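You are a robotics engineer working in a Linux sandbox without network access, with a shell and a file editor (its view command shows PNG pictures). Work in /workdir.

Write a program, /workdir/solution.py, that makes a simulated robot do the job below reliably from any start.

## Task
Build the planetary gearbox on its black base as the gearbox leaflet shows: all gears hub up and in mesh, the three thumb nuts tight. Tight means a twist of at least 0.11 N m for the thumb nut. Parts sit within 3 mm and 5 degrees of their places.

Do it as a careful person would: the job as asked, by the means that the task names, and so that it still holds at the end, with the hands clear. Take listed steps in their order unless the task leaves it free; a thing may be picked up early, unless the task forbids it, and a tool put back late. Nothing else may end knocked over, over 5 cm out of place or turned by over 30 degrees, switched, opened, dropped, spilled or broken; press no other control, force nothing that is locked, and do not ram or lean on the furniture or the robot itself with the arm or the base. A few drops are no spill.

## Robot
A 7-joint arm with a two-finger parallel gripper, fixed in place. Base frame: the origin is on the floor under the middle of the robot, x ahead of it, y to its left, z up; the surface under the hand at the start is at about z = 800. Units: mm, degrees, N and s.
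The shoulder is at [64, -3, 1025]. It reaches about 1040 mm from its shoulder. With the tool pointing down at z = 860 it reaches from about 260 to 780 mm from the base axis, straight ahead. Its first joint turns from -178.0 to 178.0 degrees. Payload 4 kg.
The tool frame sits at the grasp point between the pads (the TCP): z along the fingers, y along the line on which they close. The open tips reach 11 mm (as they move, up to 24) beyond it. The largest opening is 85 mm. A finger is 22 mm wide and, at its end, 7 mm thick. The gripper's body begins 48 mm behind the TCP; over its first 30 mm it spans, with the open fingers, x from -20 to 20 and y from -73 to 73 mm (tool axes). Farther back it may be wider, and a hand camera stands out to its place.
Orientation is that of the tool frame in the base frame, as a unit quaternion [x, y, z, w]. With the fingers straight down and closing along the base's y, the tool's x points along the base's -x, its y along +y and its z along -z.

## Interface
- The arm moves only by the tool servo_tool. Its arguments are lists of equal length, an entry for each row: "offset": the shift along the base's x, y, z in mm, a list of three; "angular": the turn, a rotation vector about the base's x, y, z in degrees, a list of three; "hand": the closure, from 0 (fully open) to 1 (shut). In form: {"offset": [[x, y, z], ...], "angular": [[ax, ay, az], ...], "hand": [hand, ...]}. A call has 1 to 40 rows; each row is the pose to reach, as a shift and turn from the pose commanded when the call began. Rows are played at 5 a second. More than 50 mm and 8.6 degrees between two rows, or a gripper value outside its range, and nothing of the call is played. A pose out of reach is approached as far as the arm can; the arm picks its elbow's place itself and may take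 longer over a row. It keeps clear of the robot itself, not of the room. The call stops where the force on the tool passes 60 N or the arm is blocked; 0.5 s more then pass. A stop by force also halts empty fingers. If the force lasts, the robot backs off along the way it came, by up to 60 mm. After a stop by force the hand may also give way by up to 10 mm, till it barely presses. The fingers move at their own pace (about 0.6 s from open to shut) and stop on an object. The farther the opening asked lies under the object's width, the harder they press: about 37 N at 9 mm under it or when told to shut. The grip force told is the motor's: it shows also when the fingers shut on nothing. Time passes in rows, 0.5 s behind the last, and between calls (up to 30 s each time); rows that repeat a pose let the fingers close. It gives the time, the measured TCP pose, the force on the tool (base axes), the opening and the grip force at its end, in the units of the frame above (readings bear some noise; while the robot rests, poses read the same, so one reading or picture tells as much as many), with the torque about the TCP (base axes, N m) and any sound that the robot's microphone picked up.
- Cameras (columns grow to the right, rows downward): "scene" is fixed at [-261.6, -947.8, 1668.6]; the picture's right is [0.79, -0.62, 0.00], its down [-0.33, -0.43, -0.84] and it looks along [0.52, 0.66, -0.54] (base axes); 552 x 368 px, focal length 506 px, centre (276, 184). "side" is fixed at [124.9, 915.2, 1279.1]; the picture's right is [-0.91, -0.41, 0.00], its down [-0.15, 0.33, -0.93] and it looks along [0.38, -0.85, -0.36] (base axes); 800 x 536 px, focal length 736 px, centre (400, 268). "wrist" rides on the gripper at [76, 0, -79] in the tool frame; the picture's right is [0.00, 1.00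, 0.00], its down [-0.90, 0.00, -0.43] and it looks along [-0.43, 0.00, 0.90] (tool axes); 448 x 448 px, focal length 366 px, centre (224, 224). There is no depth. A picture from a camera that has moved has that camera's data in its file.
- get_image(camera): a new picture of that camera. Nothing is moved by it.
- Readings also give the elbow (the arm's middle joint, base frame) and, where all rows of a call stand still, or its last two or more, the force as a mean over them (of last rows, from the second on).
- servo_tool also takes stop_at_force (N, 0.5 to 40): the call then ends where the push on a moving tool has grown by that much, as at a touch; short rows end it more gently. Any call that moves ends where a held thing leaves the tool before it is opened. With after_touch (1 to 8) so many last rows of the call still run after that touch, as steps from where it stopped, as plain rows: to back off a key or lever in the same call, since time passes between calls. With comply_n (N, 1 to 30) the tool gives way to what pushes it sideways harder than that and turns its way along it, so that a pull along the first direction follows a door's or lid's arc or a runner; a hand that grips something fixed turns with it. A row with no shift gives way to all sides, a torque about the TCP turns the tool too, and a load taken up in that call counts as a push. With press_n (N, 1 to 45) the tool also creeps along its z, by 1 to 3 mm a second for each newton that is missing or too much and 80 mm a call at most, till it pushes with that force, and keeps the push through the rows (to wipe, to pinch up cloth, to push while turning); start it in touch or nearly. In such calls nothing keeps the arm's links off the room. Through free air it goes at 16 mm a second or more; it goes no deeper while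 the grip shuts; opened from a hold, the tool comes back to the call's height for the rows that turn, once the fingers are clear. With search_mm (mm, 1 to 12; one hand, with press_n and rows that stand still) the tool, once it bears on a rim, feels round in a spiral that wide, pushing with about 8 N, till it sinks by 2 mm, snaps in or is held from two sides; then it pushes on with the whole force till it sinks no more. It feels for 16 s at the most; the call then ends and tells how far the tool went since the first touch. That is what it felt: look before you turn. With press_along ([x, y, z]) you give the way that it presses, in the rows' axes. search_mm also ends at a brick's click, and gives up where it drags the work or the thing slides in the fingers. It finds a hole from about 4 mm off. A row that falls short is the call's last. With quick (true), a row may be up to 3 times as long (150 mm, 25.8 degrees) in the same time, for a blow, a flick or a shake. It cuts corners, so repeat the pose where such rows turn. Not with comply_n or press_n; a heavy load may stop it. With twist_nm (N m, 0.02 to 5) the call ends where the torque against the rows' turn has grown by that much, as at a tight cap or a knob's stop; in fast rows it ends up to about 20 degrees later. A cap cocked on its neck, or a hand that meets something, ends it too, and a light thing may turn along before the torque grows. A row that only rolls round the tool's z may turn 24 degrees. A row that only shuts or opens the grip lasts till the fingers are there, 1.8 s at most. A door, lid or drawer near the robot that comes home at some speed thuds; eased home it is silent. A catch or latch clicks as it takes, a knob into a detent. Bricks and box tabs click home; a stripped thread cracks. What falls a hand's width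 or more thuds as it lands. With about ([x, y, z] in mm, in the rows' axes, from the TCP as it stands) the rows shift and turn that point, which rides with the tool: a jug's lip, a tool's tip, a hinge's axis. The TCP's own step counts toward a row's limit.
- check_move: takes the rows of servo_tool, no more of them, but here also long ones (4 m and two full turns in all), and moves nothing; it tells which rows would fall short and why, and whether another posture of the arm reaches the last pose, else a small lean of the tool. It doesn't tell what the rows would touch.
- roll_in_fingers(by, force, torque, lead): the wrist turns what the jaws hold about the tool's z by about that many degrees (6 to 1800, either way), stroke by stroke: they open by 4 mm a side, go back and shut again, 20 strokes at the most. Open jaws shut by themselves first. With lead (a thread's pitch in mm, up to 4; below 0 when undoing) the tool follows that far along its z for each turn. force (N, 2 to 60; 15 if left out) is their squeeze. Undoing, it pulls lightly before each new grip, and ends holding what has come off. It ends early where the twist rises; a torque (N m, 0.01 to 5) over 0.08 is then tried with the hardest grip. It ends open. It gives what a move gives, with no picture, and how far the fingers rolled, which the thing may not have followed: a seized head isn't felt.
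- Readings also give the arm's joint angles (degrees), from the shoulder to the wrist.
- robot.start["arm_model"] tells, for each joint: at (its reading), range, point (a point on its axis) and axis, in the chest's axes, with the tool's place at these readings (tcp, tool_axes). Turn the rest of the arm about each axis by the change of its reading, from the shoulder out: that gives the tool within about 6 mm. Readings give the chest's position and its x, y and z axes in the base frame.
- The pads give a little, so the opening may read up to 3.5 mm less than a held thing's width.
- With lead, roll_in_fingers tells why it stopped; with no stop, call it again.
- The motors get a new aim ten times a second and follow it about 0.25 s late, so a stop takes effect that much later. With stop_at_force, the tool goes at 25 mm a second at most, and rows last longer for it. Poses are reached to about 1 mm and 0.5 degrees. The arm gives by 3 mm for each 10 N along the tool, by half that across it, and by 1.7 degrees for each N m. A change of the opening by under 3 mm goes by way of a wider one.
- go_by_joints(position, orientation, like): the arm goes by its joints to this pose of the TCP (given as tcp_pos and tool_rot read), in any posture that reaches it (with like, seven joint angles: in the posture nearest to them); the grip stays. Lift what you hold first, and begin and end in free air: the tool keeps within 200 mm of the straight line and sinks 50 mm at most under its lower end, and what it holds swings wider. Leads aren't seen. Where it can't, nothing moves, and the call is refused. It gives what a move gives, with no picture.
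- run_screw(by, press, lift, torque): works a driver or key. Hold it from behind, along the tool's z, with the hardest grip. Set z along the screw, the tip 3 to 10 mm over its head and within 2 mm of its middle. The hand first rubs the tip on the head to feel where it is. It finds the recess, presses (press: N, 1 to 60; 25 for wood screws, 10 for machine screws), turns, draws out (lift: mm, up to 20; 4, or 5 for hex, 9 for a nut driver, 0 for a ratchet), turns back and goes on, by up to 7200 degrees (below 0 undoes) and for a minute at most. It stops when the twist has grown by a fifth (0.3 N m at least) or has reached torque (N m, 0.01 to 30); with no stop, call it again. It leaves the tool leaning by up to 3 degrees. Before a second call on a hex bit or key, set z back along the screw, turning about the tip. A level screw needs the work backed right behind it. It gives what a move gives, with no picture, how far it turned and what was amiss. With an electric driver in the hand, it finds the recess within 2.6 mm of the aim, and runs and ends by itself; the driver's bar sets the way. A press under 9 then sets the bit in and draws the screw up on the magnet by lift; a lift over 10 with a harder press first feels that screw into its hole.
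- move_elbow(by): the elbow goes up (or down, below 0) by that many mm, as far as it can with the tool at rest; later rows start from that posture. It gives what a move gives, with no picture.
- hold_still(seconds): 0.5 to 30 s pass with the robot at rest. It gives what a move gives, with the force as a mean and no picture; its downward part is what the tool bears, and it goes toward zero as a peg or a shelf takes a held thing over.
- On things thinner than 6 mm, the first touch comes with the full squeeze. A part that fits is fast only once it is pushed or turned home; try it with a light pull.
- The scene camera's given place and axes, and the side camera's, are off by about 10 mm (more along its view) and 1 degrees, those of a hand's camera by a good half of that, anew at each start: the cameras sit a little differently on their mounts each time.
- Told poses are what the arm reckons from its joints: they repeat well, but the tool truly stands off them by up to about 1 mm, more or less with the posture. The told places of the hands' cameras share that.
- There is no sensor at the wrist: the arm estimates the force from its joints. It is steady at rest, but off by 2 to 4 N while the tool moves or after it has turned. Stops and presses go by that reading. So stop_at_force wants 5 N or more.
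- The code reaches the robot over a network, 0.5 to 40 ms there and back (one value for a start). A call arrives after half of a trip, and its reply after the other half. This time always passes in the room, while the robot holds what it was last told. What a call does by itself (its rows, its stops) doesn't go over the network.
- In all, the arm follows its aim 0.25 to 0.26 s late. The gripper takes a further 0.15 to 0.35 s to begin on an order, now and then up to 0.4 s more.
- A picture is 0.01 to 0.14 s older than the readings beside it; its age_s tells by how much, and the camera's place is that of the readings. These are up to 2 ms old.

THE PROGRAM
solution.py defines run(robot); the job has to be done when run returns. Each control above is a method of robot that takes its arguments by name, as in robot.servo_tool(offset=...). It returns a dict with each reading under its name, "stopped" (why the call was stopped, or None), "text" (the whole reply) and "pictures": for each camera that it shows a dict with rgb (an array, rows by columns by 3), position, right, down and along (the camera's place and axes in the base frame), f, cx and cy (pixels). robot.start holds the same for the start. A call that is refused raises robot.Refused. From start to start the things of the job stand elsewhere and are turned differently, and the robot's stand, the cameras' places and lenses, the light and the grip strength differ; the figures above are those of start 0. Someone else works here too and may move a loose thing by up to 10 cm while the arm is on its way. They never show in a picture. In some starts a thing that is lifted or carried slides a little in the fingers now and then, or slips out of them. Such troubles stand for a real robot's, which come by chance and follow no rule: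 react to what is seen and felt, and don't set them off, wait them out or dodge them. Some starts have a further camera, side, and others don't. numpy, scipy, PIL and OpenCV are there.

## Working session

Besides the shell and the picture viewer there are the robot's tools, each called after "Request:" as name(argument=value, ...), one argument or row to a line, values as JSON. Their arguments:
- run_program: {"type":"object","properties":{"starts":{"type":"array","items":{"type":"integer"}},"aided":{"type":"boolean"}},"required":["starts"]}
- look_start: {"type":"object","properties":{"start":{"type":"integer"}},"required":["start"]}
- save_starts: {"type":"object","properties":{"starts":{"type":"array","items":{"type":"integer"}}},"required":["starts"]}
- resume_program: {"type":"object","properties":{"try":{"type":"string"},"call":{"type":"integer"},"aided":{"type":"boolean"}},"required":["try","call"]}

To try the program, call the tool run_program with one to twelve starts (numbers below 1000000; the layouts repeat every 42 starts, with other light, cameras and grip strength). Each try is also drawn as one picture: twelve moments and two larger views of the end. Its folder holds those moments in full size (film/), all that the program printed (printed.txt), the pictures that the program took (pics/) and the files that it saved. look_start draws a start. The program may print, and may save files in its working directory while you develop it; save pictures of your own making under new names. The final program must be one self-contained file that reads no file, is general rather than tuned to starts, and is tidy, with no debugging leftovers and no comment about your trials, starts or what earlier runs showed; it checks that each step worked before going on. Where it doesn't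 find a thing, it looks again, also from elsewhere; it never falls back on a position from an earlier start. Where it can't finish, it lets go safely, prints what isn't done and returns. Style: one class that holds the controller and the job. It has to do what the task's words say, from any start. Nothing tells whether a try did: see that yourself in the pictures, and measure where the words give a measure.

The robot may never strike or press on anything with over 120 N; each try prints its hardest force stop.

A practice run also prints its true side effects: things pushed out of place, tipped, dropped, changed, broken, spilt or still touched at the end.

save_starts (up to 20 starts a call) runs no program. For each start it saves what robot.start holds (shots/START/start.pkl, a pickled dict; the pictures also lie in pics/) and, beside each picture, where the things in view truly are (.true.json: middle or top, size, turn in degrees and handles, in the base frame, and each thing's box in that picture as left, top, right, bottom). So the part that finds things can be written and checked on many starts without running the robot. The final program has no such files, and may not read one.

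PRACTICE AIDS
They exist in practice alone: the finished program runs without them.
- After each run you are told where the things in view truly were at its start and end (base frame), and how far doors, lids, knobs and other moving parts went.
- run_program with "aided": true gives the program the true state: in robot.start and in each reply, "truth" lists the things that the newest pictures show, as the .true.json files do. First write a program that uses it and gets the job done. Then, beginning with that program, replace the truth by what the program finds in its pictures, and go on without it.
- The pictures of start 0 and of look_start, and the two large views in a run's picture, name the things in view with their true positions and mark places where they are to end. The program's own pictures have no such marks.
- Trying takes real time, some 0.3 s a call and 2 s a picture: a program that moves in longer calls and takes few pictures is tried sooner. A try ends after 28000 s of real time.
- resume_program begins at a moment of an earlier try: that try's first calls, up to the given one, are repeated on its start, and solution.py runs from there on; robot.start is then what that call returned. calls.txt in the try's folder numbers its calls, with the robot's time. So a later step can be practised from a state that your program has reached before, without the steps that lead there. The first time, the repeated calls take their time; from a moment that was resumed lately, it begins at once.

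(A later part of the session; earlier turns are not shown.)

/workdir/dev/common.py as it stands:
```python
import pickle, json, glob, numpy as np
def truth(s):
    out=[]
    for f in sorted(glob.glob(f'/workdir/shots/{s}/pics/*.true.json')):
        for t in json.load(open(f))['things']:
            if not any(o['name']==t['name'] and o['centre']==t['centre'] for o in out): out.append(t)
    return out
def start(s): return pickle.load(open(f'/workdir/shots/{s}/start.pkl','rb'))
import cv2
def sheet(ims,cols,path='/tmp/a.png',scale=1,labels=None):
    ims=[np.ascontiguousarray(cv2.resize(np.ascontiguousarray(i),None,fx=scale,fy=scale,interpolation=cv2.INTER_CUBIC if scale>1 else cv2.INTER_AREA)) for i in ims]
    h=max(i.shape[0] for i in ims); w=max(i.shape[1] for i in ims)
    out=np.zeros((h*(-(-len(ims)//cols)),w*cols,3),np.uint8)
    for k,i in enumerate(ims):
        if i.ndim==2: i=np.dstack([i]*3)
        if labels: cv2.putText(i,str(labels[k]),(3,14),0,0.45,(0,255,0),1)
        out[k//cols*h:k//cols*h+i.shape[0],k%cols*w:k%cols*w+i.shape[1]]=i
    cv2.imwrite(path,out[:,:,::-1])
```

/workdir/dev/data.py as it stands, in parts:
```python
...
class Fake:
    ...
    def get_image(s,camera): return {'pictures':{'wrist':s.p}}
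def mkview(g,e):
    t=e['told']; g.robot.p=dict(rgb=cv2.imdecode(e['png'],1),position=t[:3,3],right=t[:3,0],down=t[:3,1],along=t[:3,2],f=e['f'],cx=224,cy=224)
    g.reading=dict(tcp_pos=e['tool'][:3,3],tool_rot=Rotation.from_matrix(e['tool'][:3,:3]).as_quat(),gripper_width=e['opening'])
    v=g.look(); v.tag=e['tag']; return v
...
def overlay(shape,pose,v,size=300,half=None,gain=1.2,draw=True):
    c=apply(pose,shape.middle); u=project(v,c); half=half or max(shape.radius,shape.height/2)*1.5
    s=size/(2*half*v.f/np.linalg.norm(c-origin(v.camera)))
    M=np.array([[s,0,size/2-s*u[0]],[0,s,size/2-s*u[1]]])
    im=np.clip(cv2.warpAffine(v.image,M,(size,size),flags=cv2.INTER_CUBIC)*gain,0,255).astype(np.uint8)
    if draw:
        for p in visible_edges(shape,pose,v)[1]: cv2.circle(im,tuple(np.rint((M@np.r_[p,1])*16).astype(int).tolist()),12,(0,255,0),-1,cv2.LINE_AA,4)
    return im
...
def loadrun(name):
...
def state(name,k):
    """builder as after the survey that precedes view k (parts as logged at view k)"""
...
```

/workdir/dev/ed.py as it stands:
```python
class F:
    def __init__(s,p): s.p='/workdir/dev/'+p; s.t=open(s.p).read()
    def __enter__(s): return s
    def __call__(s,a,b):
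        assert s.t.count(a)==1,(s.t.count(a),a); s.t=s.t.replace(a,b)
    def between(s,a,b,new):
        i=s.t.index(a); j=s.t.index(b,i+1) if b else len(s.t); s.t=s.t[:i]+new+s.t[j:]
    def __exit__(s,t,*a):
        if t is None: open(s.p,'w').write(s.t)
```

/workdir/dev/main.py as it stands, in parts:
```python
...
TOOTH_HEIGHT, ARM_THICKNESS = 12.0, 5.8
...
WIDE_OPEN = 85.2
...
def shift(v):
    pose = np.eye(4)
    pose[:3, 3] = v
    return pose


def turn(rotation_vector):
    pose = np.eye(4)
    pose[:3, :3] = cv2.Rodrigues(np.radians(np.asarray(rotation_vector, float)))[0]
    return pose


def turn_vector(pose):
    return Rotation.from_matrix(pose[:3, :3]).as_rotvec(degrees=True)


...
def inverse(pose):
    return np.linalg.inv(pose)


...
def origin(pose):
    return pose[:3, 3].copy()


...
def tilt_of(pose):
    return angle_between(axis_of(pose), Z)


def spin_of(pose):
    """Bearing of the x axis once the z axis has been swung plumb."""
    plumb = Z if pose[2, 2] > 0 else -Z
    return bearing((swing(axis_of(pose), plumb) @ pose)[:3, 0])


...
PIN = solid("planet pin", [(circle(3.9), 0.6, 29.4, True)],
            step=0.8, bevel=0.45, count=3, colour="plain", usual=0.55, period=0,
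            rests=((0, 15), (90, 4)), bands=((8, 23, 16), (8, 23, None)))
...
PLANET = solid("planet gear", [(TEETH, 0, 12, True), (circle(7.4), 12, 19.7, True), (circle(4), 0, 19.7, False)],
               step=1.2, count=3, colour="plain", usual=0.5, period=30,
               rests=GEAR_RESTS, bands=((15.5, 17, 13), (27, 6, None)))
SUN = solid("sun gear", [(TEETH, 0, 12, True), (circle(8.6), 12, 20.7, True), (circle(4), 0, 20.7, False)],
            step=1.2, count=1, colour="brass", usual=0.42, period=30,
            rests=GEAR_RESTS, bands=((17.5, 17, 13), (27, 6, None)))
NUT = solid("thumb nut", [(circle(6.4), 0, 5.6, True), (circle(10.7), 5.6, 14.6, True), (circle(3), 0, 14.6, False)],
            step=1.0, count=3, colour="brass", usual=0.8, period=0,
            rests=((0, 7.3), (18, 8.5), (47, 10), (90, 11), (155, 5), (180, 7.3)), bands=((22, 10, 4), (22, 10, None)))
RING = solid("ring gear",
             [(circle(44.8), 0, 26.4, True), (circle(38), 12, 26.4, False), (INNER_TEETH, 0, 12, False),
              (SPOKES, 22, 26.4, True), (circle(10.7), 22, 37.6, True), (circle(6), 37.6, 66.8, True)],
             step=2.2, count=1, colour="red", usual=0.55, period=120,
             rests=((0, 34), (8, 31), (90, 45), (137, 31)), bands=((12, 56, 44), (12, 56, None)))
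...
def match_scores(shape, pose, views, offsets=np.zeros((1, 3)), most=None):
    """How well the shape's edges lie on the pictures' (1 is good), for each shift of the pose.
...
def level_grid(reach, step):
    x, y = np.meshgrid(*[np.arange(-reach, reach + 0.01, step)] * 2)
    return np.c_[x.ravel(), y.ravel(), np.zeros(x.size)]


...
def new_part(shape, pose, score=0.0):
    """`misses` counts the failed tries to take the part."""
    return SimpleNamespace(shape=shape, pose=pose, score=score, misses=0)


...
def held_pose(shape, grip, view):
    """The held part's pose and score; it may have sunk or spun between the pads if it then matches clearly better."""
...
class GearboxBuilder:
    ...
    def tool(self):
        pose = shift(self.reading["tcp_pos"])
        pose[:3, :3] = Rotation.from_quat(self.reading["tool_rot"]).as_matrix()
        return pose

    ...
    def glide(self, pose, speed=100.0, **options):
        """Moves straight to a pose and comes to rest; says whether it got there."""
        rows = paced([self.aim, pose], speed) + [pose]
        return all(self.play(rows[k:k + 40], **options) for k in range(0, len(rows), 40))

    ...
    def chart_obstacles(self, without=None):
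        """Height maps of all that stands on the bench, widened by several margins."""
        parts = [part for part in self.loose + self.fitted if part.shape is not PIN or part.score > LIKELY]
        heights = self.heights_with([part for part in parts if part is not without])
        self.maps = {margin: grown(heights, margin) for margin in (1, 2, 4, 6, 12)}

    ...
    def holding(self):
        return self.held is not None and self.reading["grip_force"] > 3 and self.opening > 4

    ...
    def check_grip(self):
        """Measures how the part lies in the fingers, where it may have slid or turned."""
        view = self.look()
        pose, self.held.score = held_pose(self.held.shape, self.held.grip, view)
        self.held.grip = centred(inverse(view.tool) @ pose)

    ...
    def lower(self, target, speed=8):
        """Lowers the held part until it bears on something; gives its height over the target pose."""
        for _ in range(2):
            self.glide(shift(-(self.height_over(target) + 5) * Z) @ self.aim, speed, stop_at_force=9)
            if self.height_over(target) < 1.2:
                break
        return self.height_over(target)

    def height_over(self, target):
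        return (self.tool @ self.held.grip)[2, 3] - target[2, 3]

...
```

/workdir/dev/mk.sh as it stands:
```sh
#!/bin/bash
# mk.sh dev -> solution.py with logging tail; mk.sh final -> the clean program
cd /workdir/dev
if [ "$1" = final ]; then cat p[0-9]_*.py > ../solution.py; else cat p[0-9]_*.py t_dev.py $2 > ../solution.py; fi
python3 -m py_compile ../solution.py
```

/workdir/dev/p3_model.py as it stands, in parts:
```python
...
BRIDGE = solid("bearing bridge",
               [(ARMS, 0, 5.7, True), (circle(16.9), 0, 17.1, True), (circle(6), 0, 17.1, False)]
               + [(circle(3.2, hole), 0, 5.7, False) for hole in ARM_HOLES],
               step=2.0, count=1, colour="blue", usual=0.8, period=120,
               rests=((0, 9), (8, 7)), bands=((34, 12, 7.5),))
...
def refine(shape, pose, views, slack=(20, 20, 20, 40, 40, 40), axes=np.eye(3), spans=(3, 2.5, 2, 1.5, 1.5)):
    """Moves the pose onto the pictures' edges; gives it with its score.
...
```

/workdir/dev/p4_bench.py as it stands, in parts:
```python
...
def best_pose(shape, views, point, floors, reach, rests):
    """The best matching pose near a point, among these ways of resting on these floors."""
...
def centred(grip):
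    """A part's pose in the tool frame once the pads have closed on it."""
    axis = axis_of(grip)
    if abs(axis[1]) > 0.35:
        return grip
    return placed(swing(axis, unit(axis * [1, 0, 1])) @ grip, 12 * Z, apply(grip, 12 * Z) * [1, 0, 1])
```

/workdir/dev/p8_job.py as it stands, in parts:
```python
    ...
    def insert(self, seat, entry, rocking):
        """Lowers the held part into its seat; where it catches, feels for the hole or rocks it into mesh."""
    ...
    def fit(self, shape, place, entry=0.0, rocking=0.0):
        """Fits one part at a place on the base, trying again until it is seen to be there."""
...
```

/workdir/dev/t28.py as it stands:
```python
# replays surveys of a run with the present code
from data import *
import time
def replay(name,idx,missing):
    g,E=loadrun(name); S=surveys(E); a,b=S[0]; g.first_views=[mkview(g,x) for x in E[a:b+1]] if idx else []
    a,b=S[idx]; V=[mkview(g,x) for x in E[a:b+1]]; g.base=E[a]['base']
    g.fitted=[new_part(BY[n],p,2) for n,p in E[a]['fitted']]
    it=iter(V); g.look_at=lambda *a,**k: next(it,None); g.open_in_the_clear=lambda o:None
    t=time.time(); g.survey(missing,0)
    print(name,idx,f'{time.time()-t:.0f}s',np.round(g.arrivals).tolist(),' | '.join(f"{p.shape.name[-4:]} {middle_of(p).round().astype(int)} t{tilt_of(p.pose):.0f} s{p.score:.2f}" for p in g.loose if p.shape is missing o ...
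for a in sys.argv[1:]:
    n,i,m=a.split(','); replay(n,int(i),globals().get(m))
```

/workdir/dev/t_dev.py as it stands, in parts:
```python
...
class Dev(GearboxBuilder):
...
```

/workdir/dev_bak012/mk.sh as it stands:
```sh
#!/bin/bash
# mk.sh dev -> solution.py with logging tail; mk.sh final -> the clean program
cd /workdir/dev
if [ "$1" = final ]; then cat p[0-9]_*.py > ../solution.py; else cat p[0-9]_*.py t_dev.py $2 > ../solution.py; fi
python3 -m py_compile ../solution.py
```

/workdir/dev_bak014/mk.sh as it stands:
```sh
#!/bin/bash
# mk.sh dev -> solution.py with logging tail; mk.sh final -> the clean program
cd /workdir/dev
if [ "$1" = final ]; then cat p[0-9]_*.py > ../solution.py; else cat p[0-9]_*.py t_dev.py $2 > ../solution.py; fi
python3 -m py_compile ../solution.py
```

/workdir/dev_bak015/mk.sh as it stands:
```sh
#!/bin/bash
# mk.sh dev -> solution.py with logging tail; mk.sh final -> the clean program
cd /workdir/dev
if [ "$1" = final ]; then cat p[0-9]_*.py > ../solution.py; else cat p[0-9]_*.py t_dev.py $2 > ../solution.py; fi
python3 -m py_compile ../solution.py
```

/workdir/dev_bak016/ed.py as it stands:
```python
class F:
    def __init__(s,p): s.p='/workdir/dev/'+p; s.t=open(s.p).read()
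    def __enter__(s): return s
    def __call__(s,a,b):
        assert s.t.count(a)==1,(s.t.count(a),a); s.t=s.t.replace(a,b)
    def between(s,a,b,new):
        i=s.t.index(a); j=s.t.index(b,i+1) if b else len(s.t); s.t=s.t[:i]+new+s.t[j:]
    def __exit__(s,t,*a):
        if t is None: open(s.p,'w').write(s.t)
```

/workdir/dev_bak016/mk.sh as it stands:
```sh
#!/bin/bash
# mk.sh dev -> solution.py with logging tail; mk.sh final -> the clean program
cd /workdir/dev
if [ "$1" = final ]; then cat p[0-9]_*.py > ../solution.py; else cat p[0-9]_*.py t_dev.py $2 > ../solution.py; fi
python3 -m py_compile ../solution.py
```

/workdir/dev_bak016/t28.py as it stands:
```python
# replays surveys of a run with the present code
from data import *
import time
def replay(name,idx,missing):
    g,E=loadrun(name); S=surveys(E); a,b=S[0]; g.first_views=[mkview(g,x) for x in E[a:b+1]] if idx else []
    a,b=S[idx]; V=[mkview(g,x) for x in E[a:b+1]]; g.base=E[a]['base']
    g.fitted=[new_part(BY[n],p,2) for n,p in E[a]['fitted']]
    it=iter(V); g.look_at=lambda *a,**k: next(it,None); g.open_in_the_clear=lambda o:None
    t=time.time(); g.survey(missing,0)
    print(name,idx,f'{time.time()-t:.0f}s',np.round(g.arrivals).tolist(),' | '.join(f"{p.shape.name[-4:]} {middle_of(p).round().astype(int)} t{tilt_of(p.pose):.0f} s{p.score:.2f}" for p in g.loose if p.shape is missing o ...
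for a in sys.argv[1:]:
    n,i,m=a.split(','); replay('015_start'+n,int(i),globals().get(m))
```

```bash
cd /workdir; cp -r dev dev_bak017; cd dev; export OMP_NUM_THREADS=1 OPENBLAS_NUM_THREADS=1; cat > /tmp/e.py <<'E'
import sys; sys.path.insert(0,'/workdir/dev')
from ed import F
with F('p6_parts.py') as f:
    f("""        floors, counts = np.unique(self.floors[around], return_counts=True)
""","""        floors, counts = np.unique(self.floors[around], return_counts=True)
        floors = floors[np.argsort(-counts)[:3 if shape.small else 12]]
""")
    f("best_pose(shape, views, point, floors[np.argsort(-counts)[:3]], reach, rests)","best_pose(shape, views, point, floors, reach, rests)")
    f("flat or part.shape.radius < 20","flat or part.shape.small")
with F('p7_handle.py') as f:
    f("small, tilt = shape.radius < 20, tilt_of(part.pose)","small, tilt = shape.small, tilt_of(part.pose)")
with F('p3_model.py') as f:
    f("""                            corner=np.array([-radius - 2, -radius - 2, -2]), **facts)""","""                            small=radius < 20, corner=np.array([-radius - 2, -radius - 2, -2]), **facts)""")
with F('p4_bench.py') as f:
    f('''    found, score = max((refine(shape, pose @ turn(Z * spin), views, slack=(0.6, 0.6, 0.5, 0.1, 0.1, 5))
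                        for spin in (range(-15, 15, 5) if shape.period else [0])), key=lambda fit: fit[1])
''','''    spins = range(-15, 15, 5) if shape.period and shape is not BRIDGE else [0]
    found, score = max((refine(shape, pose @ turn(Z * spin), views, slack=(0.6, 0.6, 0.5, 0.1, 0.1, 5))
                        for spin in spins), key=lambda fit: fit[1])
''')
with F('p8_job.py') as f:
    f("turn(Z * spin_of(part.pose))","turn(Z * spin_of(self.base if part.shape is BRIDGE else part.pose))")
E
python3 /tmp/e.py; python3 t28.py 017_start95,1,BRIDGE
```

```text
017_start95 1 160s [] 
```

```bash
cd /workdir/dev; export OMP_NUM_THREADS=1 OPENBLAS_NUM_THREADS=1; cat > /tmp/e.py <<'E'
import sys; sys.path.insert(0,'/workdir/dev')
from ed import F
with F('p6_parts.py') as f:
    f("middle + level_grid(3, 3))","middle + level_grid(3 if shape.small else 15, 3))")
E
python3 /tmp/e.py; python3 t28.py 017_start95,1,BRIDGE; nproc
```

```text
017_start95 1 145s [] idge [502 224 915] t0 s0.94
1
```

```bash
cd /workdir/dev; export OMP_NUM_THREADS=1 OPENBLAS_NUM_THREADS=1; cat > /tmp/e.py <<'E'
import sys; sys.path.insert(0,'/workdir/dev')
from ed import F
with F('p8_job.py') as f:
    f("""        for attempt in range(5):
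            left = self.lower(seat)
            if left < 2.5 or attempt == 4 or not self.holding():
                break
            if (left < min(entry - 3, TOOTH_HEIGHT + 4)) != (attempt == 2):
""","""        for attempt in range(6):
            left = self.lower(seat)
            if left < 2.5 or attempt == 5 or not self.holding():
                break
            if attempt == 0:
                self.glide(shift(3 * Z) @ self.aim, speed=10)
                self.check_grip()
                self.glide(shift(self.height_over(seat) * Z) @ seat @ inverse(self.held.grip), 10, stop_at_force=10)
            elif (left < min(entry - 3, TOOTH_HEIGHT + 4)) != (attempt == 3):
""")
    f("where it catches, feels for the hole or rocks it into mesh.","where it catches, aims anew, feels for the hole or rocks it in.")
E
python3 /tmp/e.py
cat > mkresume.py <<'E'
# mkresume.py run view held?  -> t_resume.py
from data import *
import zlib,base64
name,k,held=sys.argv[1],int(sys.argv[2]),int(sys.argv[3])
g,E,V=state(name,k); e=E[k]
S=dict(base=e['base'],mount=e['mount'],mount_error=e['err'],bench=g.bench,ground=g.ground,bench_top=g.bench_top,floors=g.floors)
blob=base64.b64encode(zlib.compress(pickle.dumps((S,e['fitted'],e['parts'],e['held'] if held else None),protocol=4),9)).decode()
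open('t_resume.py','w').write(f'''
import zlib,base64
BLOB="{blob}"
def find_base_(self):
    S,fitted,parts,held=pickle.loads(zlib.decompress(base64.b64decode(BLOB)))
    BY={{s.name:s for s in (PIN,SUN,PLANET,RING,BRIDGE,NUT)}}
    self.__dict__.update(S); self.fitted=[new_part(BY[n],p,2) for n,p in fitted]; self.loose=[new_part(BY[n],p,1) for n,p in parts] if held else []
    self.chart_obstacles(); self.skip=len(fitted); self.closure=1-self.opening/WIDE_OPEN
    if held:
        self.held=SimpleNamespace(shape=BY[held[0]],width=BY[held[0]].bands[0][0],grip=held[1]); self.closure=1.0; self.check_grip()
_fit2,_fetch2=Dev.fit,Dev.fetch
def fit2(self,*a,**k):
    self.skip-=1
    if self.skip<0: _fit2(self,*a,**k)
Dev.find_base,Dev.fit=find_base_,fit2
Dev.fetch=lambda self,*a: self.held or _fetch2(self,*a)
''')
print(len(blob))
E
python3 mkresume.py 017_start95 135 1; cat > t_stop.py <<'E'

_fit3=Dev.fit
def fit3(self,shape,*a,**k):
    if shape is NUT: raise RuntimeError('harness: stop before the nuts')
    _fit3(self,shape,*a,**k)
Dev.fit=fit3
E
./mk.sh dev "t_resume.py t_stop.py"
```

```text
197948
```

Request:
resume_program(
  try="017_start95",
  call=403,
)

```text
start 95: the program crashed; ended at 796 s after 0 calls; force stops 0; side effects: bearing bridge is still touched; picture: runs/019_start95/film.png
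truly, at the start (base frame, mm): planet pin middle [516.0, 339.0, 815.0], turned -120.0 degrees; planet gear middle [288.0, 379.0, 818.0], turned -74.0 degrees; planet pin middle [382.0, 213.0, 815.0], turned 80.0 degrees; planet gear middle [344.0, 459.0, 810.0], turned -90.0 degrees; planet pin middle [426.0, 393.0, 815.0], turned 13.0 degrees; planet gear middle [317.0, 223.0, 810.0], turned 93.0 degrees; sun gear middle [275.0, 493.0, 815.0], turned -176.0 degrees; ring gear middle [421.0, 116.0, 834.0], turned 11.0 degrees; bearing bridge middle [733.0, -61.0, 817.0], turned 53.0 degrees; thumb nut middle [717.0, 128.0, 811.0], turned 130.0 degrees; thumb nut middle [600.0, -104.0, 807.0], turned -70.0 degrees; thumb nut middle [565.0, 306.0, 807.0], turned 132.0 degrees; gearbox base middle [505.0, 230.0, 860.0], turned -45.0 degrees; gear board middle [329.0, 364.0, 809.0], turned -45.0 degrees; ring board middle [680.0, 10.0, 804.0], turned -47.0 degrees; gearbox leaflet middle [531.0, 584.0, 933.0], turned -49.0 degrees
truly, at the end (base frame, mm): planet pin middle [483.0, 208.0, 871.0], turned -148.0 degrees; planet gear middle [494.0, 248.0, 876.0], turned -26.0 degrees; planet pin middle [495.0, 248.0, 871.0], turned 118.0 degrees; planet gear middle [523.0, 219.0, 876.0], turned -148.0 degrees; planet pin middle [524.0, 219.0, 871.0], turned -32.0 degrees; planet gear middle [483.0, 208.0, 876.0], turned 92.0 degrees; sun gear middle [501.0, 225.0, 876.0], turned 43.0 degrees; ring gear middle [500.0, 226.0, 900.0], turned 16.0 degrees; bearing bridge middle [487.0, 228.0, 929.0], turned 79.0 degrees; thumb nut middle [717.0, 128.0, 811.0], turned 130.0 degrees; thumb nut middle [600.0, -104.0, 807.0], turned -70.0 degrees; thumb nut middle [565.0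, 306.0, 807.0], turned 132.0 degrees; gearbox base middle [505.0, 230.0, 860.0], turned -45.0 degrees; gear board middle [329.0, 364.0, 809.0], turned -45.0 degrees; ring board middle [680.0, 10.0, 804.0], turned -47.0 degrees; gearbox leaflet middle [531.0, 584.0, 933.0], turned -49.0 degrees
truly, parts that move: vise handle turns from 0 (shut) to 360 (open) degrees: 0 at the start, 0 to 0 on the way, 0 at the end
Traceback (most recent call last):
  File "solution.py", line 1651, in run
    t=time.time(); d=Dev(Spy(robot))
                     ~~~^^^^^^^^^^^^
  File "solution.py", line 780, in __init__
    self.mount = inverse(self.tool) @ self.told_camera(robot.start["pictures"]["wrist"])
                                                       ~~~~~~~~~~~~~~~~~~~~~~~^^^^^^^^^
KeyError: 'wrist'
```

```bash
cd /workdir/dev; export OMP_NUM_THREADS=1 OPENBLAS_NUM_THREADS=1; cat > /tmp/e.py <<'E'
import sys; sys.path.insert(0,'/workdir/dev')
from ed import F
with F('t_dev.py') as f:
    f("s.start=robot.start;","s.start=robot.start if 'wrist' in robot.start['pictures'] else {**robot.start,'pictures':robot.get_image(camera='wrist')['pictures']};")
E
python3 /tmp/e.py; ./mk.sh dev "t_resume.py t_stop.py"
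```

```text
(no output)
```

Request:
resume_program(
  try="017_start95",
  call=403,
)

```text
start 95: the program ran to its end; ended at 845 s after 21 calls; force stops 0; side effects: none; picture: runs/020_start95/film.png
truly, at the start (base frame, mm): planet pin middle [516.0, 339.0, 815.0], turned -120.0 degrees; planet gear middle [288.0, 379.0, 818.0], turned -74.0 degrees; planet pin middle [382.0, 213.0, 815.0], turned 80.0 degrees; planet gear middle [344.0, 459.0, 810.0], turned -90.0 degrees; planet pin middle [426.0, 393.0, 815.0], turned 13.0 degrees; planet gear middle [317.0, 223.0, 810.0], turned 93.0 degrees; sun gear middle [275.0, 493.0, 815.0], turned -176.0 degrees; ring gear middle [421.0, 116.0, 834.0], turned 11.0 degrees; bearing bridge middle [733.0, -61.0, 817.0], turned 53.0 degrees; thumb nut middle [717.0, 128.0, 811.0], turned 130.0 degrees; thumb nut middle [600.0, -104.0, 807.0], turned -70.0 degrees; thumb nut middle [565.0, 306.0, 807.0], turned 132.0 degrees; gearbox base middle [505.0, 230.0, 860.0], turned -45.0 degrees; gear board middle [329.0, 364.0, 809.0], turned -45.0 degrees; ring board middle [680.0, 10.0, 804.0], turned -47.0 degrees; gearbox leaflet middle [531.0, 584.0, 933.0], turned -49.0 degrees
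truly, at the end (base frame, mm): planet pin middle [483.0, 208.0, 871.0], turned -148.0 degrees; planet gear middle [483.0, 208.0, 876.0], turned 92.0 degrees; ring gear middle [501.0, 225.0, 900.0], turned 16.0 degrees; bearing bridge middle [487.0, 229.0, 916.0], turned 75.0 degrees; thumb nut middle [717.0, 128.0, 811.0], turned 130.0 degrees; thumb nut middle [600.0, -104.0, 807.0], turned -70.0 degrees; thumb nut middle [565.0, 306.0, 807.0], turned 132.0 degrees; gearbox base middle [505.0, 230.0, 860.0], turned -45.0 degrees; gear board middle [329.0, 364.0, 809.0], turned -45.0 degrees
Not finished: harness: stop before the nuts. Still to fit: 3 x thumb nut.
fitted 9 real 70 cpu 3 MB 247
```

```bash
cd /workdir/dev; export OMP_NUM_THREADS=1 OPENBLAS_NUM_THREADS=1; cut -c1-200 ../runs/020_start95/log.txt | head -30;  python3 mkresume.py 017_start95 139 0;  ./mk.sh dev "t_resume.py t_stop.py"
```

```text
@1 v0 CHECK_GRIP bearing bridge [0.65 0.   0.02] [-0.01  0.01 -4.51] 0.71
   #2 797.9 servo 3r [ 0.  0. 30.] [-0. -0. -0.]  -> [500.0, 224.8, 982.6] F[0.2, 0.7, -1.8] T[0.17, -0.03, -0.02] w33.5/20.7 q[27, 28, 0, 81, 0, 71, -12]  
   #3 798.9 go_by {} -> [499.5, 225.0, 982.4] F[0.2, 1.5, -1.0] T[-0.03, 0.08, -0.03] w33.5/20.9 q[27, 28, 1, 81, -1, 71, -16]  
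   #4 799.8 servo 2r [ 0.    0.   -4.72] [-0.  0.  0.]  -> [499.6, 224.9, 977.9] F[-0.2, 0.7, 0.0] T[0.03, 0.01, 0.02] w33.5/21.5 q[27, 28, 1, 82, -1, 70, -16]  
@5 v1 CHECK_GRIP bearing bridge [-0.1  0.   0. ] [-0.02  0.22 -4.67] 0.59
   #6 801.1 servo 3r [  0.21   0.11 -10.  ] [-0.   0.2 -4.7] {'stop_at_force': 10} -> [500.1, 225.1, 968.0] F[-1.0, -0.9, -1.1] T[0.01, -0.03, 0.02] w33.5/20.4 q[28, 29, 2, 83, -1, 68, -20]  
   #7 806.1 servo 23r [  0.     0.   -35.12] [-0.  0.  0.] {'stop_at_force': 9} -> [500.1, 224.9, 939.8] F[-1.5, -0.2, 2.2] T[0.03, -0.29, 0.0] w33.5/20.7 q[28, 30, 2, 86, -1, 64, -20] stopped in row 
   #8 807.9 servo 6r [ 0.    0.   -6.92] [-0.  0.  0.] {'stop_at_force': 9} -> [500.3, 224.9, 939.8] F[0.7, 0.0, -1.0] T[0.01, 0.06, -0.04] w33.5/21.0 q[28, 30, 2, 86, -1, 64, -20] stopped in row 6: T
@8 v1 LOWER 1.92
@8 v1 INSERT True
   #9 809.4 servo 3r [0. 0. 0.] [-0.  0.  0.]  -> [500.3, 224.9, 939.8] F[0.4, 0.3, -1.7] T[-0.04, -0.07, -0.01] w37.8/0.1 q[28, 30, 2, 86, -1, 64, -20]  
   #10 810.9 servo 5r [ 0.32  0.03 48.  ] [-0.  0.  0.]  -> [501.0, 224.7, 987.5] F[1.0, 0.5, -1.4] T[-0.04, 0.14, -0.17] w37.8/0.1 q[28, 28, 2, 80, -1, 72, -20]  
   #11 812.6 servo 3r [0. 0. 0.] [-0.  0.  0.]  -> [501.0, 224.7, 987.4] F[0.8, 0.3, -1.5] T[-0.01, 0.08, -0.18] w85.0/0.1 q[28, 28, 2, 80, -1, 72, -20]  
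   #12 820.8 go_by {} -> [446.1, 237.3, 1021.0] F[-1.2, -0.6, -0.5] T[-0.32, 0.07, -0.04] w85.0/0.0 q[32, 18, 1, 90, 0, 67, 130]  
   #14 826.0 go_by {} -> [506.4, 259.5, 1026.5] F[-1.0, -0.1, -2.0] T[0.02, -0.07, -0.11] w85.0/0.0 q[31, 26, 1, 77, 0, 72, 42]  
   #16 830.9 go_by {} -> [527.5, 198.3, 1025.8] F[0.4, 1.4, -1.8] T[-0.24, 0.18, 0.01] w85.0/0.0 q[23, 24, 1, 79, -1, 71, -40]  
   #18 836.1 go_by {} -> [467.5, 177.2, 1020.4] F[0.0, 1.8, -0.1] T[-0.36, 0.18, 0.0] w85.0/0.1 q[24, 16, 0, 92, 0, 66, -131]  
@19 v5 VIEW_BASE 4 [500.77 225.3  865.57] tilt 0.0 spin 45.0 [29.6, 17.9, 16.6, 15.0]
@19 v5 CONFIRM True bearing bridge 0.88
@19 v5 FIT None
@19 v5 Traceback (most recent call last):
  File "solution.py", line 1622, in build
    try: super().build()
         ~~~~~~~~~~~~~^^
  File "solution.py", line 1575, in build
    self.fit(NUT, hole + (SHOULDER + ARM_THICKNESS) * Z)
    ~~~~~~~~^^^^^^^^^^^^^^^^^^^^^^^^^^^^^^^^^^^^^^^^^^^^
  File "solution.py", line 1674, in fit3
    if shape is NUT: raise RuntimeError('harness: stop before the nuts')
                     ^^^^^^^^^^^^^^^^^^^^^^^^^^^^^^^^^^^^^^^^^^^^^^^^^^^
197796
```

Request:
resume_program(
  try="017_start95",
  call=422,
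)

```text
start 95: the program ran to its end; ended at 1029 s after 85 calls; force stops 0; side effects: none; picture: runs/021_start95/film.png
truly, at the start (base frame, mm): planet pin middle [516.0, 339.0, 815.0], turned -120.0 degrees; planet gear middle [288.0, 379.0, 818.0], turned -74.0 degrees; planet pin middle [382.0, 213.0, 815.0], turned 80.0 degrees; planet gear middle [344.0, 459.0, 810.0], turned -90.0 degrees; planet pin middle [426.0, 393.0, 815.0], turned 13.0 degrees; planet gear middle [317.0, 223.0, 810.0], turned 93.0 degrees; sun gear middle [275.0, 493.0, 815.0], turned -176.0 degrees; ring gear middle [421.0, 116.0, 834.0], turned 11.0 degrees; bearing bridge middle [733.0, -61.0, 817.0], turned 53.0 degrees; thumb nut middle [717.0, 128.0, 811.0], turned 130.0 degrees; thumb nut middle [600.0, -104.0, 807.0], turned -70.0 degrees; thumb nut middle [565.0, 306.0, 807.0], turned 132.0 degrees; gearbox base middle [505.0, 230.0, 860.0], turned -45.0 degrees; gear board middle [329.0, 364.0, 809.0], turned -45.0 degrees; ring board middle [680.0, 10.0, 804.0], turned -47.0 degrees; gearbox leaflet middle [531.0, 584.0, 933.0], turned -49.0 degrees
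truly, at the end (base frame, mm): planet gear middle [494.0, 248.0, 876.0], turned -12.0 degrees; planet gear middle [483.0, 208.0, 876.0], turned 109.0 degrees; ring gear middle [501.0, 225.0, 900.0], turned 22.0 degrees; bearing bridge middle [487.0, 229.0, 916.0], turned 75.0 degrees; thumb nut middle [717.0, 128.0, 811.0], turned 130.0 degrees; thumb nut middle [600.0, -104.0, 807.0], turned -70.0 degrees; thumb nut middle [565.0, 306.0, 807.0], turned 132.0 degrees; gearbox base middle [505.0, 230.0, 860.0], turned -45.0 degrees; gear board middle [329.0, 364.0, 809.0], turned -45.0 degrees
truly, parts that move: vise handle turns from 0 (shut) to 360 (open) degrees: 0 at the start, 0 to 0 on the way, 0 at the end
Not finished: harness: stop before the nuts. Still to fit: 3 x thumb nut.
fitted 9 real 376 cpu 176 MB 302
```

```bash
cd /workdir/dev; export OMP_NUM_THREADS=1 OPENBLAS_NUM_THREADS=1; grep -v "go_by" ../runs/021_start95/log.txt | cut -c1-200 | head -30; cat > t30.py <<'E'
from data import *
g,E=loadrun('020_start95')
ims=[]
for k in (0,1):
    e=E[k]; v=mkview(g,e)
    pose=e['tool']@E[0]['held'][1]
    R=[]
    for sunk in (0,2,4):
      for spin in range(-15,16,5):
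        q,s=refine(BRIDGE,shift(-sunk*Z)@pose@turn(Z*spin),[v],slack=(2,0.3,2,0.5,5,5),axes=v.tool[:3,:3],spans=(6,5,4,3,2,1.5)); R.append((s,q))
    s,q=max(R,key=lambda r:r[0]); d=inverse(v.tool)@q@inverse(E[0]['held'][1])
    print(k,origin(inverse(v.tool)@q)-origin(E[0]['held'][1]),turn_vector(d),s)
    p,s=held_pose(BRIDGE,e['held'][1],v)
    ims+=[overlay(BRIDGE,p,v,500,half=80),overlay(BRIDGE,q,v,500,half=80)]
sheet(ims,4)
E
python3 t30.py
```

```text
   #1 851.7 servo 3r [0. 0. 0.] [-0.  0.  0.]  -> [467.4, 177.0, 1020.1] F[1.0, -0.5, 2.2] T[-0.06, 0.05, 0.04] w85.0/0.1 q[24, 16, 1, 92, 0, 66, -131]  
@9 v3 VIEW_BASE 4 [500.77 225.3  865.57] tilt 0.0 spin 45.0 [11.0, 0.3, 1.6, 10.5]
@49 v23 SURVEY [] 
      bearing bridge [502. 224. 915.] t0 s0.96 
      thumb nut [ 600. -104.  807.] t6 s1.06 
      thumb nut [565. 306. 806.] t3 s0.98 
      thumb nut [723. 133. 808.] t49 s0.63
@54 v25 INSPECT True bearing bridge [502.34 223.74 915.14] tilt 0.04 score 0.93 was 0.93
   #55 964.7 servo 3r [0. 0. 0.] [-0.  0.  0.]  -> [469.4, 183.5, 1032.9] F[-0.2, 2.0, 1.6] T[-0.33, -0.15, -0.21] w45.2/0.0 q[24, 4, 2, 110, -3, 40, -54]  
   #58 969.6 servo 2r [  0.1    0.27 -13.9 ] [-0.  0. -0.]  -> [502.4, 224.0, 972.0] F[-0.5, -0.4, 1.4] T[0.15, -0.41, 0.17] w45.2/0.0 q[25, 29, -2, 82, 1, 69, -3]  
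   #59 971.8 servo 8r [  0.   0. -34.] [ 0. -0. -0.] {'stop_at_force': 10} -> [502.1, 223.9, 937.8] F[0.9, 1.7, 0.5] T[-0.32, 0.17, -0.11] w45.2/0.1 q[25, 31, -2, 86, 1, 64, -4]  
   #60 973.3 servo 3r [0. 0. 0.] [ 0. -0. -0.]  -> [502.1, 223.9, 937.9] F[1.1, 2.3, 1.1] T[-0.43, 0.17, -0.22] w33.5/20.8 q[25, 31, -2, 86, 1, 64, -4]  
@61 v27 CHECK_GRIP bearing bridge [ 0.04  0.   -0.03] [-0.   -0.1   0.21] 0.91
   #62 975.6 servo 8r [ 0.  0. 30.] [ 0. -0. -0.] {'stop_at_force': 14} -> [502.3, 224.4, 968.1] F[-0.4, 0.0, -4.0] T[0.04, 0.11, -0.36] w33.5/20.6 q[25, 29, -2, 82, 1, 68, -4]  
@62 v27 PICK True bearing bridge [502.43 224.01 915.23] pitch 0.00 roll -2.84 gap 11 w 33.50 20.60
   #63 976.5 servo 2r [ 0.  0. 15.] [ 0. -0. -0.]  -> [502.2, 224.1, 983.1] F[0.0, -0.6, -3.0] T[0.13, 0.06, -0.19] w33.5/20.9 q[25, 28, -2, 81, 1, 71, -4]  
   #65 978.9 servo 2r [ 0.   0.  -5.2] [ 0. -0. -0.]  -> [500.2, 225.2, 977.5] F[-0.1, -1.6, -1.1] T[0.38, 0.26, 0.09] w33.5/20.8 q[28, 28, 1, 82, 0, 69, -17]  
@66 v28 CHECK_GRIP bearing bridge [-0.06  0.   -0.01] [-0.    0.04  0.05] 0.96
   #67 980.4 servo 4r [  0.08   0.01 -10.01] [-0.   0.   0.1] {'stop_at_force': 10} -> [500.9, 225.4, 967.7] F[0.4, 0.2, -0.2] T[0.02, -0.06, 0.03] w33.5/21.1 q[28, 29, 1, 83, 0, 68, -17]  
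   #68 982.4 servo 23r [  0.     0.   -35.16] [ 0. -0.  0.] {'stop_at_force': 9} -> [500.2, 225.6, 964.7] F[-1.6, 1.9, -1.4] T[-0.37, -0.25, 0.13] w33.5/20.7 q[28, 29, 1, 84, 0, 67, -17] stopped in ro
   #69 983.8 servo 22r [  0.     0.   -32.16] [ 0. -0.  0.] {'stop_at_force': 9} -> [500.1, 225.6, 964.7] F[2.0, -1.9, 0.7] T[0.23, 0.46, -0.04] w33.5/20.8 q[28, 29, 1, 84, 0, 67, -17] stopped in row 
@69 v28 LOWER 27.16
   #70 985.0 servo 3r [0. 0. 3.] [ 0. -0.  0.]  -> [500.0, 225.4, 967.8] F[0.8, -2.2, -0.8] T[0.27, 0.13, -0.33] w33.5/20.7 q[28, 28, 1, 84, 0, 68, -17]  
@71 v29 CHECK_GRIP bearing bridge [-0.44  0.   -0.03] [-0.    0.04  0.11] 0.94
   #72 986.1 servo 2r [0.46 0.08 0.26] [-0.   0.   0.1] {'stop_at_force': 10} -> [500.9, 225.4, 967.8] F[1.2, 0.4, -2.6] T[-0.12, 0.15, 0.04] w33.5/21.0 q[28, 29, 1, 83, 0, 68, -17]  
   #73 991.2 servo 24r [  0.     0.   -35.29] [0. 0. 0.] {'stop_at_force': 9} -> [500.8, 225.1, 937.5] F[-1.1, -2.0, 2.2] T[0.14, -0.25, 0.05] w33.5/20.8 q[27, 30, 1, 86, 0, 63, -17] stopped in row 23
@73 v29 LOWER -0.01
@73 v29 INSERT True
   #74 992.9 servo 3r [0. 0. 0.] [0. 0. 0.]  -> [500.8, 225.2, 937.5] F[0.4, -0.5, 1.5] T[-0.01, -0.14, 0.05] w37.8/0.0 q[28, 30, 1, 86, 0, 64, -17]  
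   #75 994.4 servo 5r [-0.05 -0.01 48.  ] [0. 0. 0.]  -> [500.6, 225.2, 985.5] F[-1.0, 0.7, 1.5] T[0.03, -0.14, -0.28] w38.2/0.0 q[28, 28, 1, 81, 0, 71, -17]  
0 [ 0.63 -0.53  1.06] [-0.08  0.19 -4.21] 0.9371161058586112
1 [ 0.53 -0.33  1.27] [-0.05  0.05 -7.75] 0.9551746216327367
```

View /tmp/a.png

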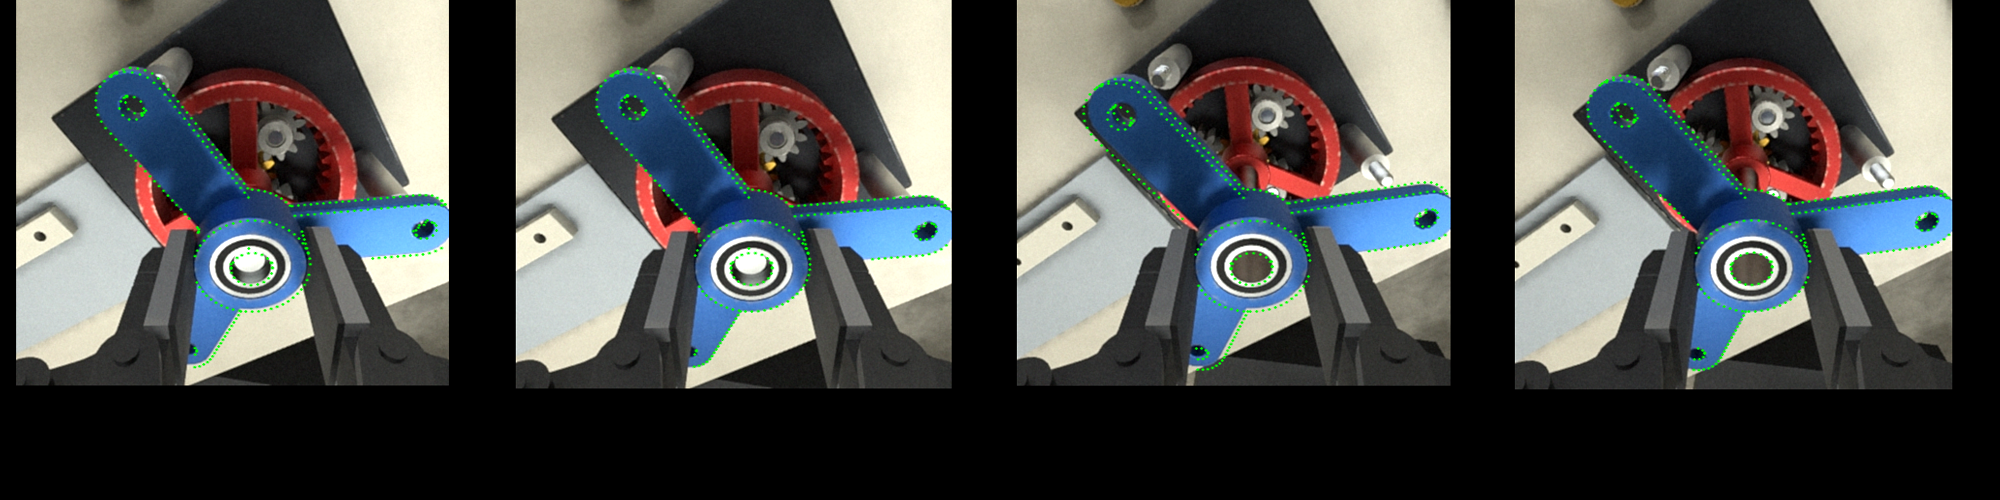

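```bash
cd /workdir/dev; export OMP_NUM_THREADS=1 OPENBLAS_NUM_THREADS=1; cat > t31.py <<'E'
from data import *
def held2(shape, grip, view):
    fits = []
    for sunk, spin in itertools.product((0, 1, 2, 3, 4, 5, 6.5, 8), range(-15, 15, 5) if shape.period else [0]):
        pose, score = refine(shape, shift(-sunk * Z) @ view.tool @ grip @ turn(Z * spin), [view],
                             slack=(0.3, 0.3, 0.05, 0.1, 0.3, 3), axes=view.tool[:3, :3], spans=(3, 2, 1.5))
        fits.append((score - (0.3 if shape.small else 0.1) * (sunk > 0) - 0.01 * sunk - 0.1 * (spin != 0), pose, score))
    return max(fits, key=lambda fit: fit[0])[1:]
for d in sorted(glob.glob('/workdir/runs/01[367]_*')+glob.glob('/workdir/runs/020_*')):
    n=os.path.basename(d); g,E=loadrun(n); out=[]
    for k,e in enumerate(E):
        if e['tag']=='check_grip' and not BY[e['held'][0]].small:
            v=mkview(g,e); sh=BY[e['held'][0]]
            a,sa=held_pose(sh,e['held'][1],v); b,sb=held2(sh,e['held'][1],v)
            out.append(f"{sh.name[0]} {sa:.2f}"+('' if sa==sb else f"->{sb:.2f} {origin(inverse(v.tool)@b)-origin(inverse(v.tool)@a)} {spin_of(b)-spin_of(a):.1f}"))
    print(n,' | '.join(out),flush=True)
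E
timeout 570 python3 t31.py
```

```text
013_start46 
013_start48 r 1.12 | r 1.27 | r 1.06 | r 1.10 | b 0.97 | b 0.90
013_start49 r 1.19 | r 1.19 | b 1.03 | b 1.02
013_start52 r 1.23 | r 1.22 | b 1.05 | b 1.00
013_start53 r 1.18 | r 1.20 | b 1.03 | b 1.04
013_start55 r 1.15 | r 1.18 | b 1.03 | b 0.99
013_start59 r 1.21 | r 1.23 | b 1.02 | b 1.03 | b 0.75->0.99 [0.05 0.35 0.98] -0.5
013_start62 
013_start68 r 1.21 | r 1.23 | b 0.99 | b 1.01 | b 0.90
016_start84 r 1.17 | r 1.17 | b 1.06 | b 1.04
016_start85 r 1.16 | r 1.16 | b 0.97 | b 0.97
016_start86 r 1.19 | r 1.28 | b 1.05 | b 1.00
016_start87 r 1.27 | r 1.24 | r 1.24 | b 1.05 | b 1.02
016_start88 r 1.13 | r 1.14 | b 1.01 | b 1.00
016_start89 r 1.06 | r 1.10 | b 0.98 | b 0.93
016_start90 r 1.24 | r 1.38 | r 1.25 | r 1.28 | b 1.04 | b 1.00
016_start91 r 1.10 | r 1.06 | b 1.07 | b 1.02
016_start92 r 1.16 | r 1.17 | b 1.03 | b 0.96
016_start93 r 1.27 | r 1.24 | b 1.05 | b 0.97
017_start100 r 1.23 | r 1.28 | b 1.03 | b 1.02
017_start101 r 1.24 | r 1.13 | b 1.02 | b 0.96
017_start102 r 1.15 | r 1.24 | b 1.02 | b 0.99
017_start103 r 1.16 | r 1.08 | b 0.90 | b 1.01
017_start104 r 1.19 | r 1.19 | b 1.05 | b 1.02
017_start94 r 1.33 | r 1.32 | b 1.06 | b 1.00
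017_start95 r 1.08 | r 1.09 | b 0.99 | b 0.95
017_start96 r 1.22 | r 1.22 | b 1.07 | b 1.01
017_start97 r 1.24 | r 1.24 | b 1.04 | b 1.03
017_start98 r 1.23 | r 1.27 | b 1.07 | b 1.05
017_start99 r 1.16 | r 1.19 | b 1.05 | b 0.97
020_start95 b 0.71->0.95 [-0.08 -0.35  0.99] -0.3 | b 0.59->0.94 [0.08 0.01 1.02] -1.3
```

```bash
cd /workdir/dev; export OMP_NUM_THREADS=1 OPENBLAS_NUM_THREADS=1; cat > /tmp/e.py <<'E'
import sys; sys.path.insert(0,'/workdir/dev')
from ed import F
with F('p4_bench.py') as f:
    f.between("def held_pose","def seated_pose",'''def held_pose(shape, grip, view):
    """The held part's pose; it may have sunk or spun between the pads if it then matches clearly better."""
    fits, margin = [], 0.3 if shape.small else 0.1
    for sunk, spin in itertools.product((0, 1, 2, 3, 4, 5, 6.5, 8), range(-15, 15, 5) if shape.period else [0]):
        pose, score = refine(shape, shift(-sunk * Z) @ view.tool @ grip @ turn(Z * spin), [view],
                             slack=(0.3, 0.3, 0.05, 0.1, 0.3, 3), axes=view.tool[:3, :3], spans=(3, 2, 1.5))
        fits.append((pose, score - margin * (sunk > 0) - 0.01 * sunk - 0.1 * (spin != 0)))
    return max(fits, key=lambda fit: fit[1])[0]


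''')
with F('p7_handle.py') as f:
    f("""        pose, self.held.score = held_pose(self.held.shape, self.held.grip, view)
        self.held.grip = centred(inverse(view.tool) @ pose)
""","""        self.held.grip = centred(inverse(view.tool) @ held_pose(self.held.shape, self.held.grip, view))
""")
    f("""            small, tilt = shape.small, tilt_of(part.pose)
            pitches = () if tilt > (1 if small else 20) else (0,) if small else (0, -7, 7, -14, 14)
""","""            upright = tilt_of(part.pose) < (1 if shape.small else 20)
            pitches = () if not upright else (0,) if shape.small else (0, -7, 7, -14, 14)
""")
with F('t_dev.py') as f:
    f("s.held.score))","float(match_scores(s.held.shape,s.lv.tool@s.held.grip,[s.lv])[0])))")
    f("v.index=self.nv;","self.lv=v; v.index=self.nv;")
E
python3 /tmp/e.py; ./mk.sh final; python3 lint.py | grep -v "unused local"; ./mk.sh dev; df -h /workdir | tail -1
```

```text
unused globals {'_', 'run'}
undefined attrs set() unused {'__init__', 'run'}
long []
/dev/vda        252G  8.9G   73G  11% /
```

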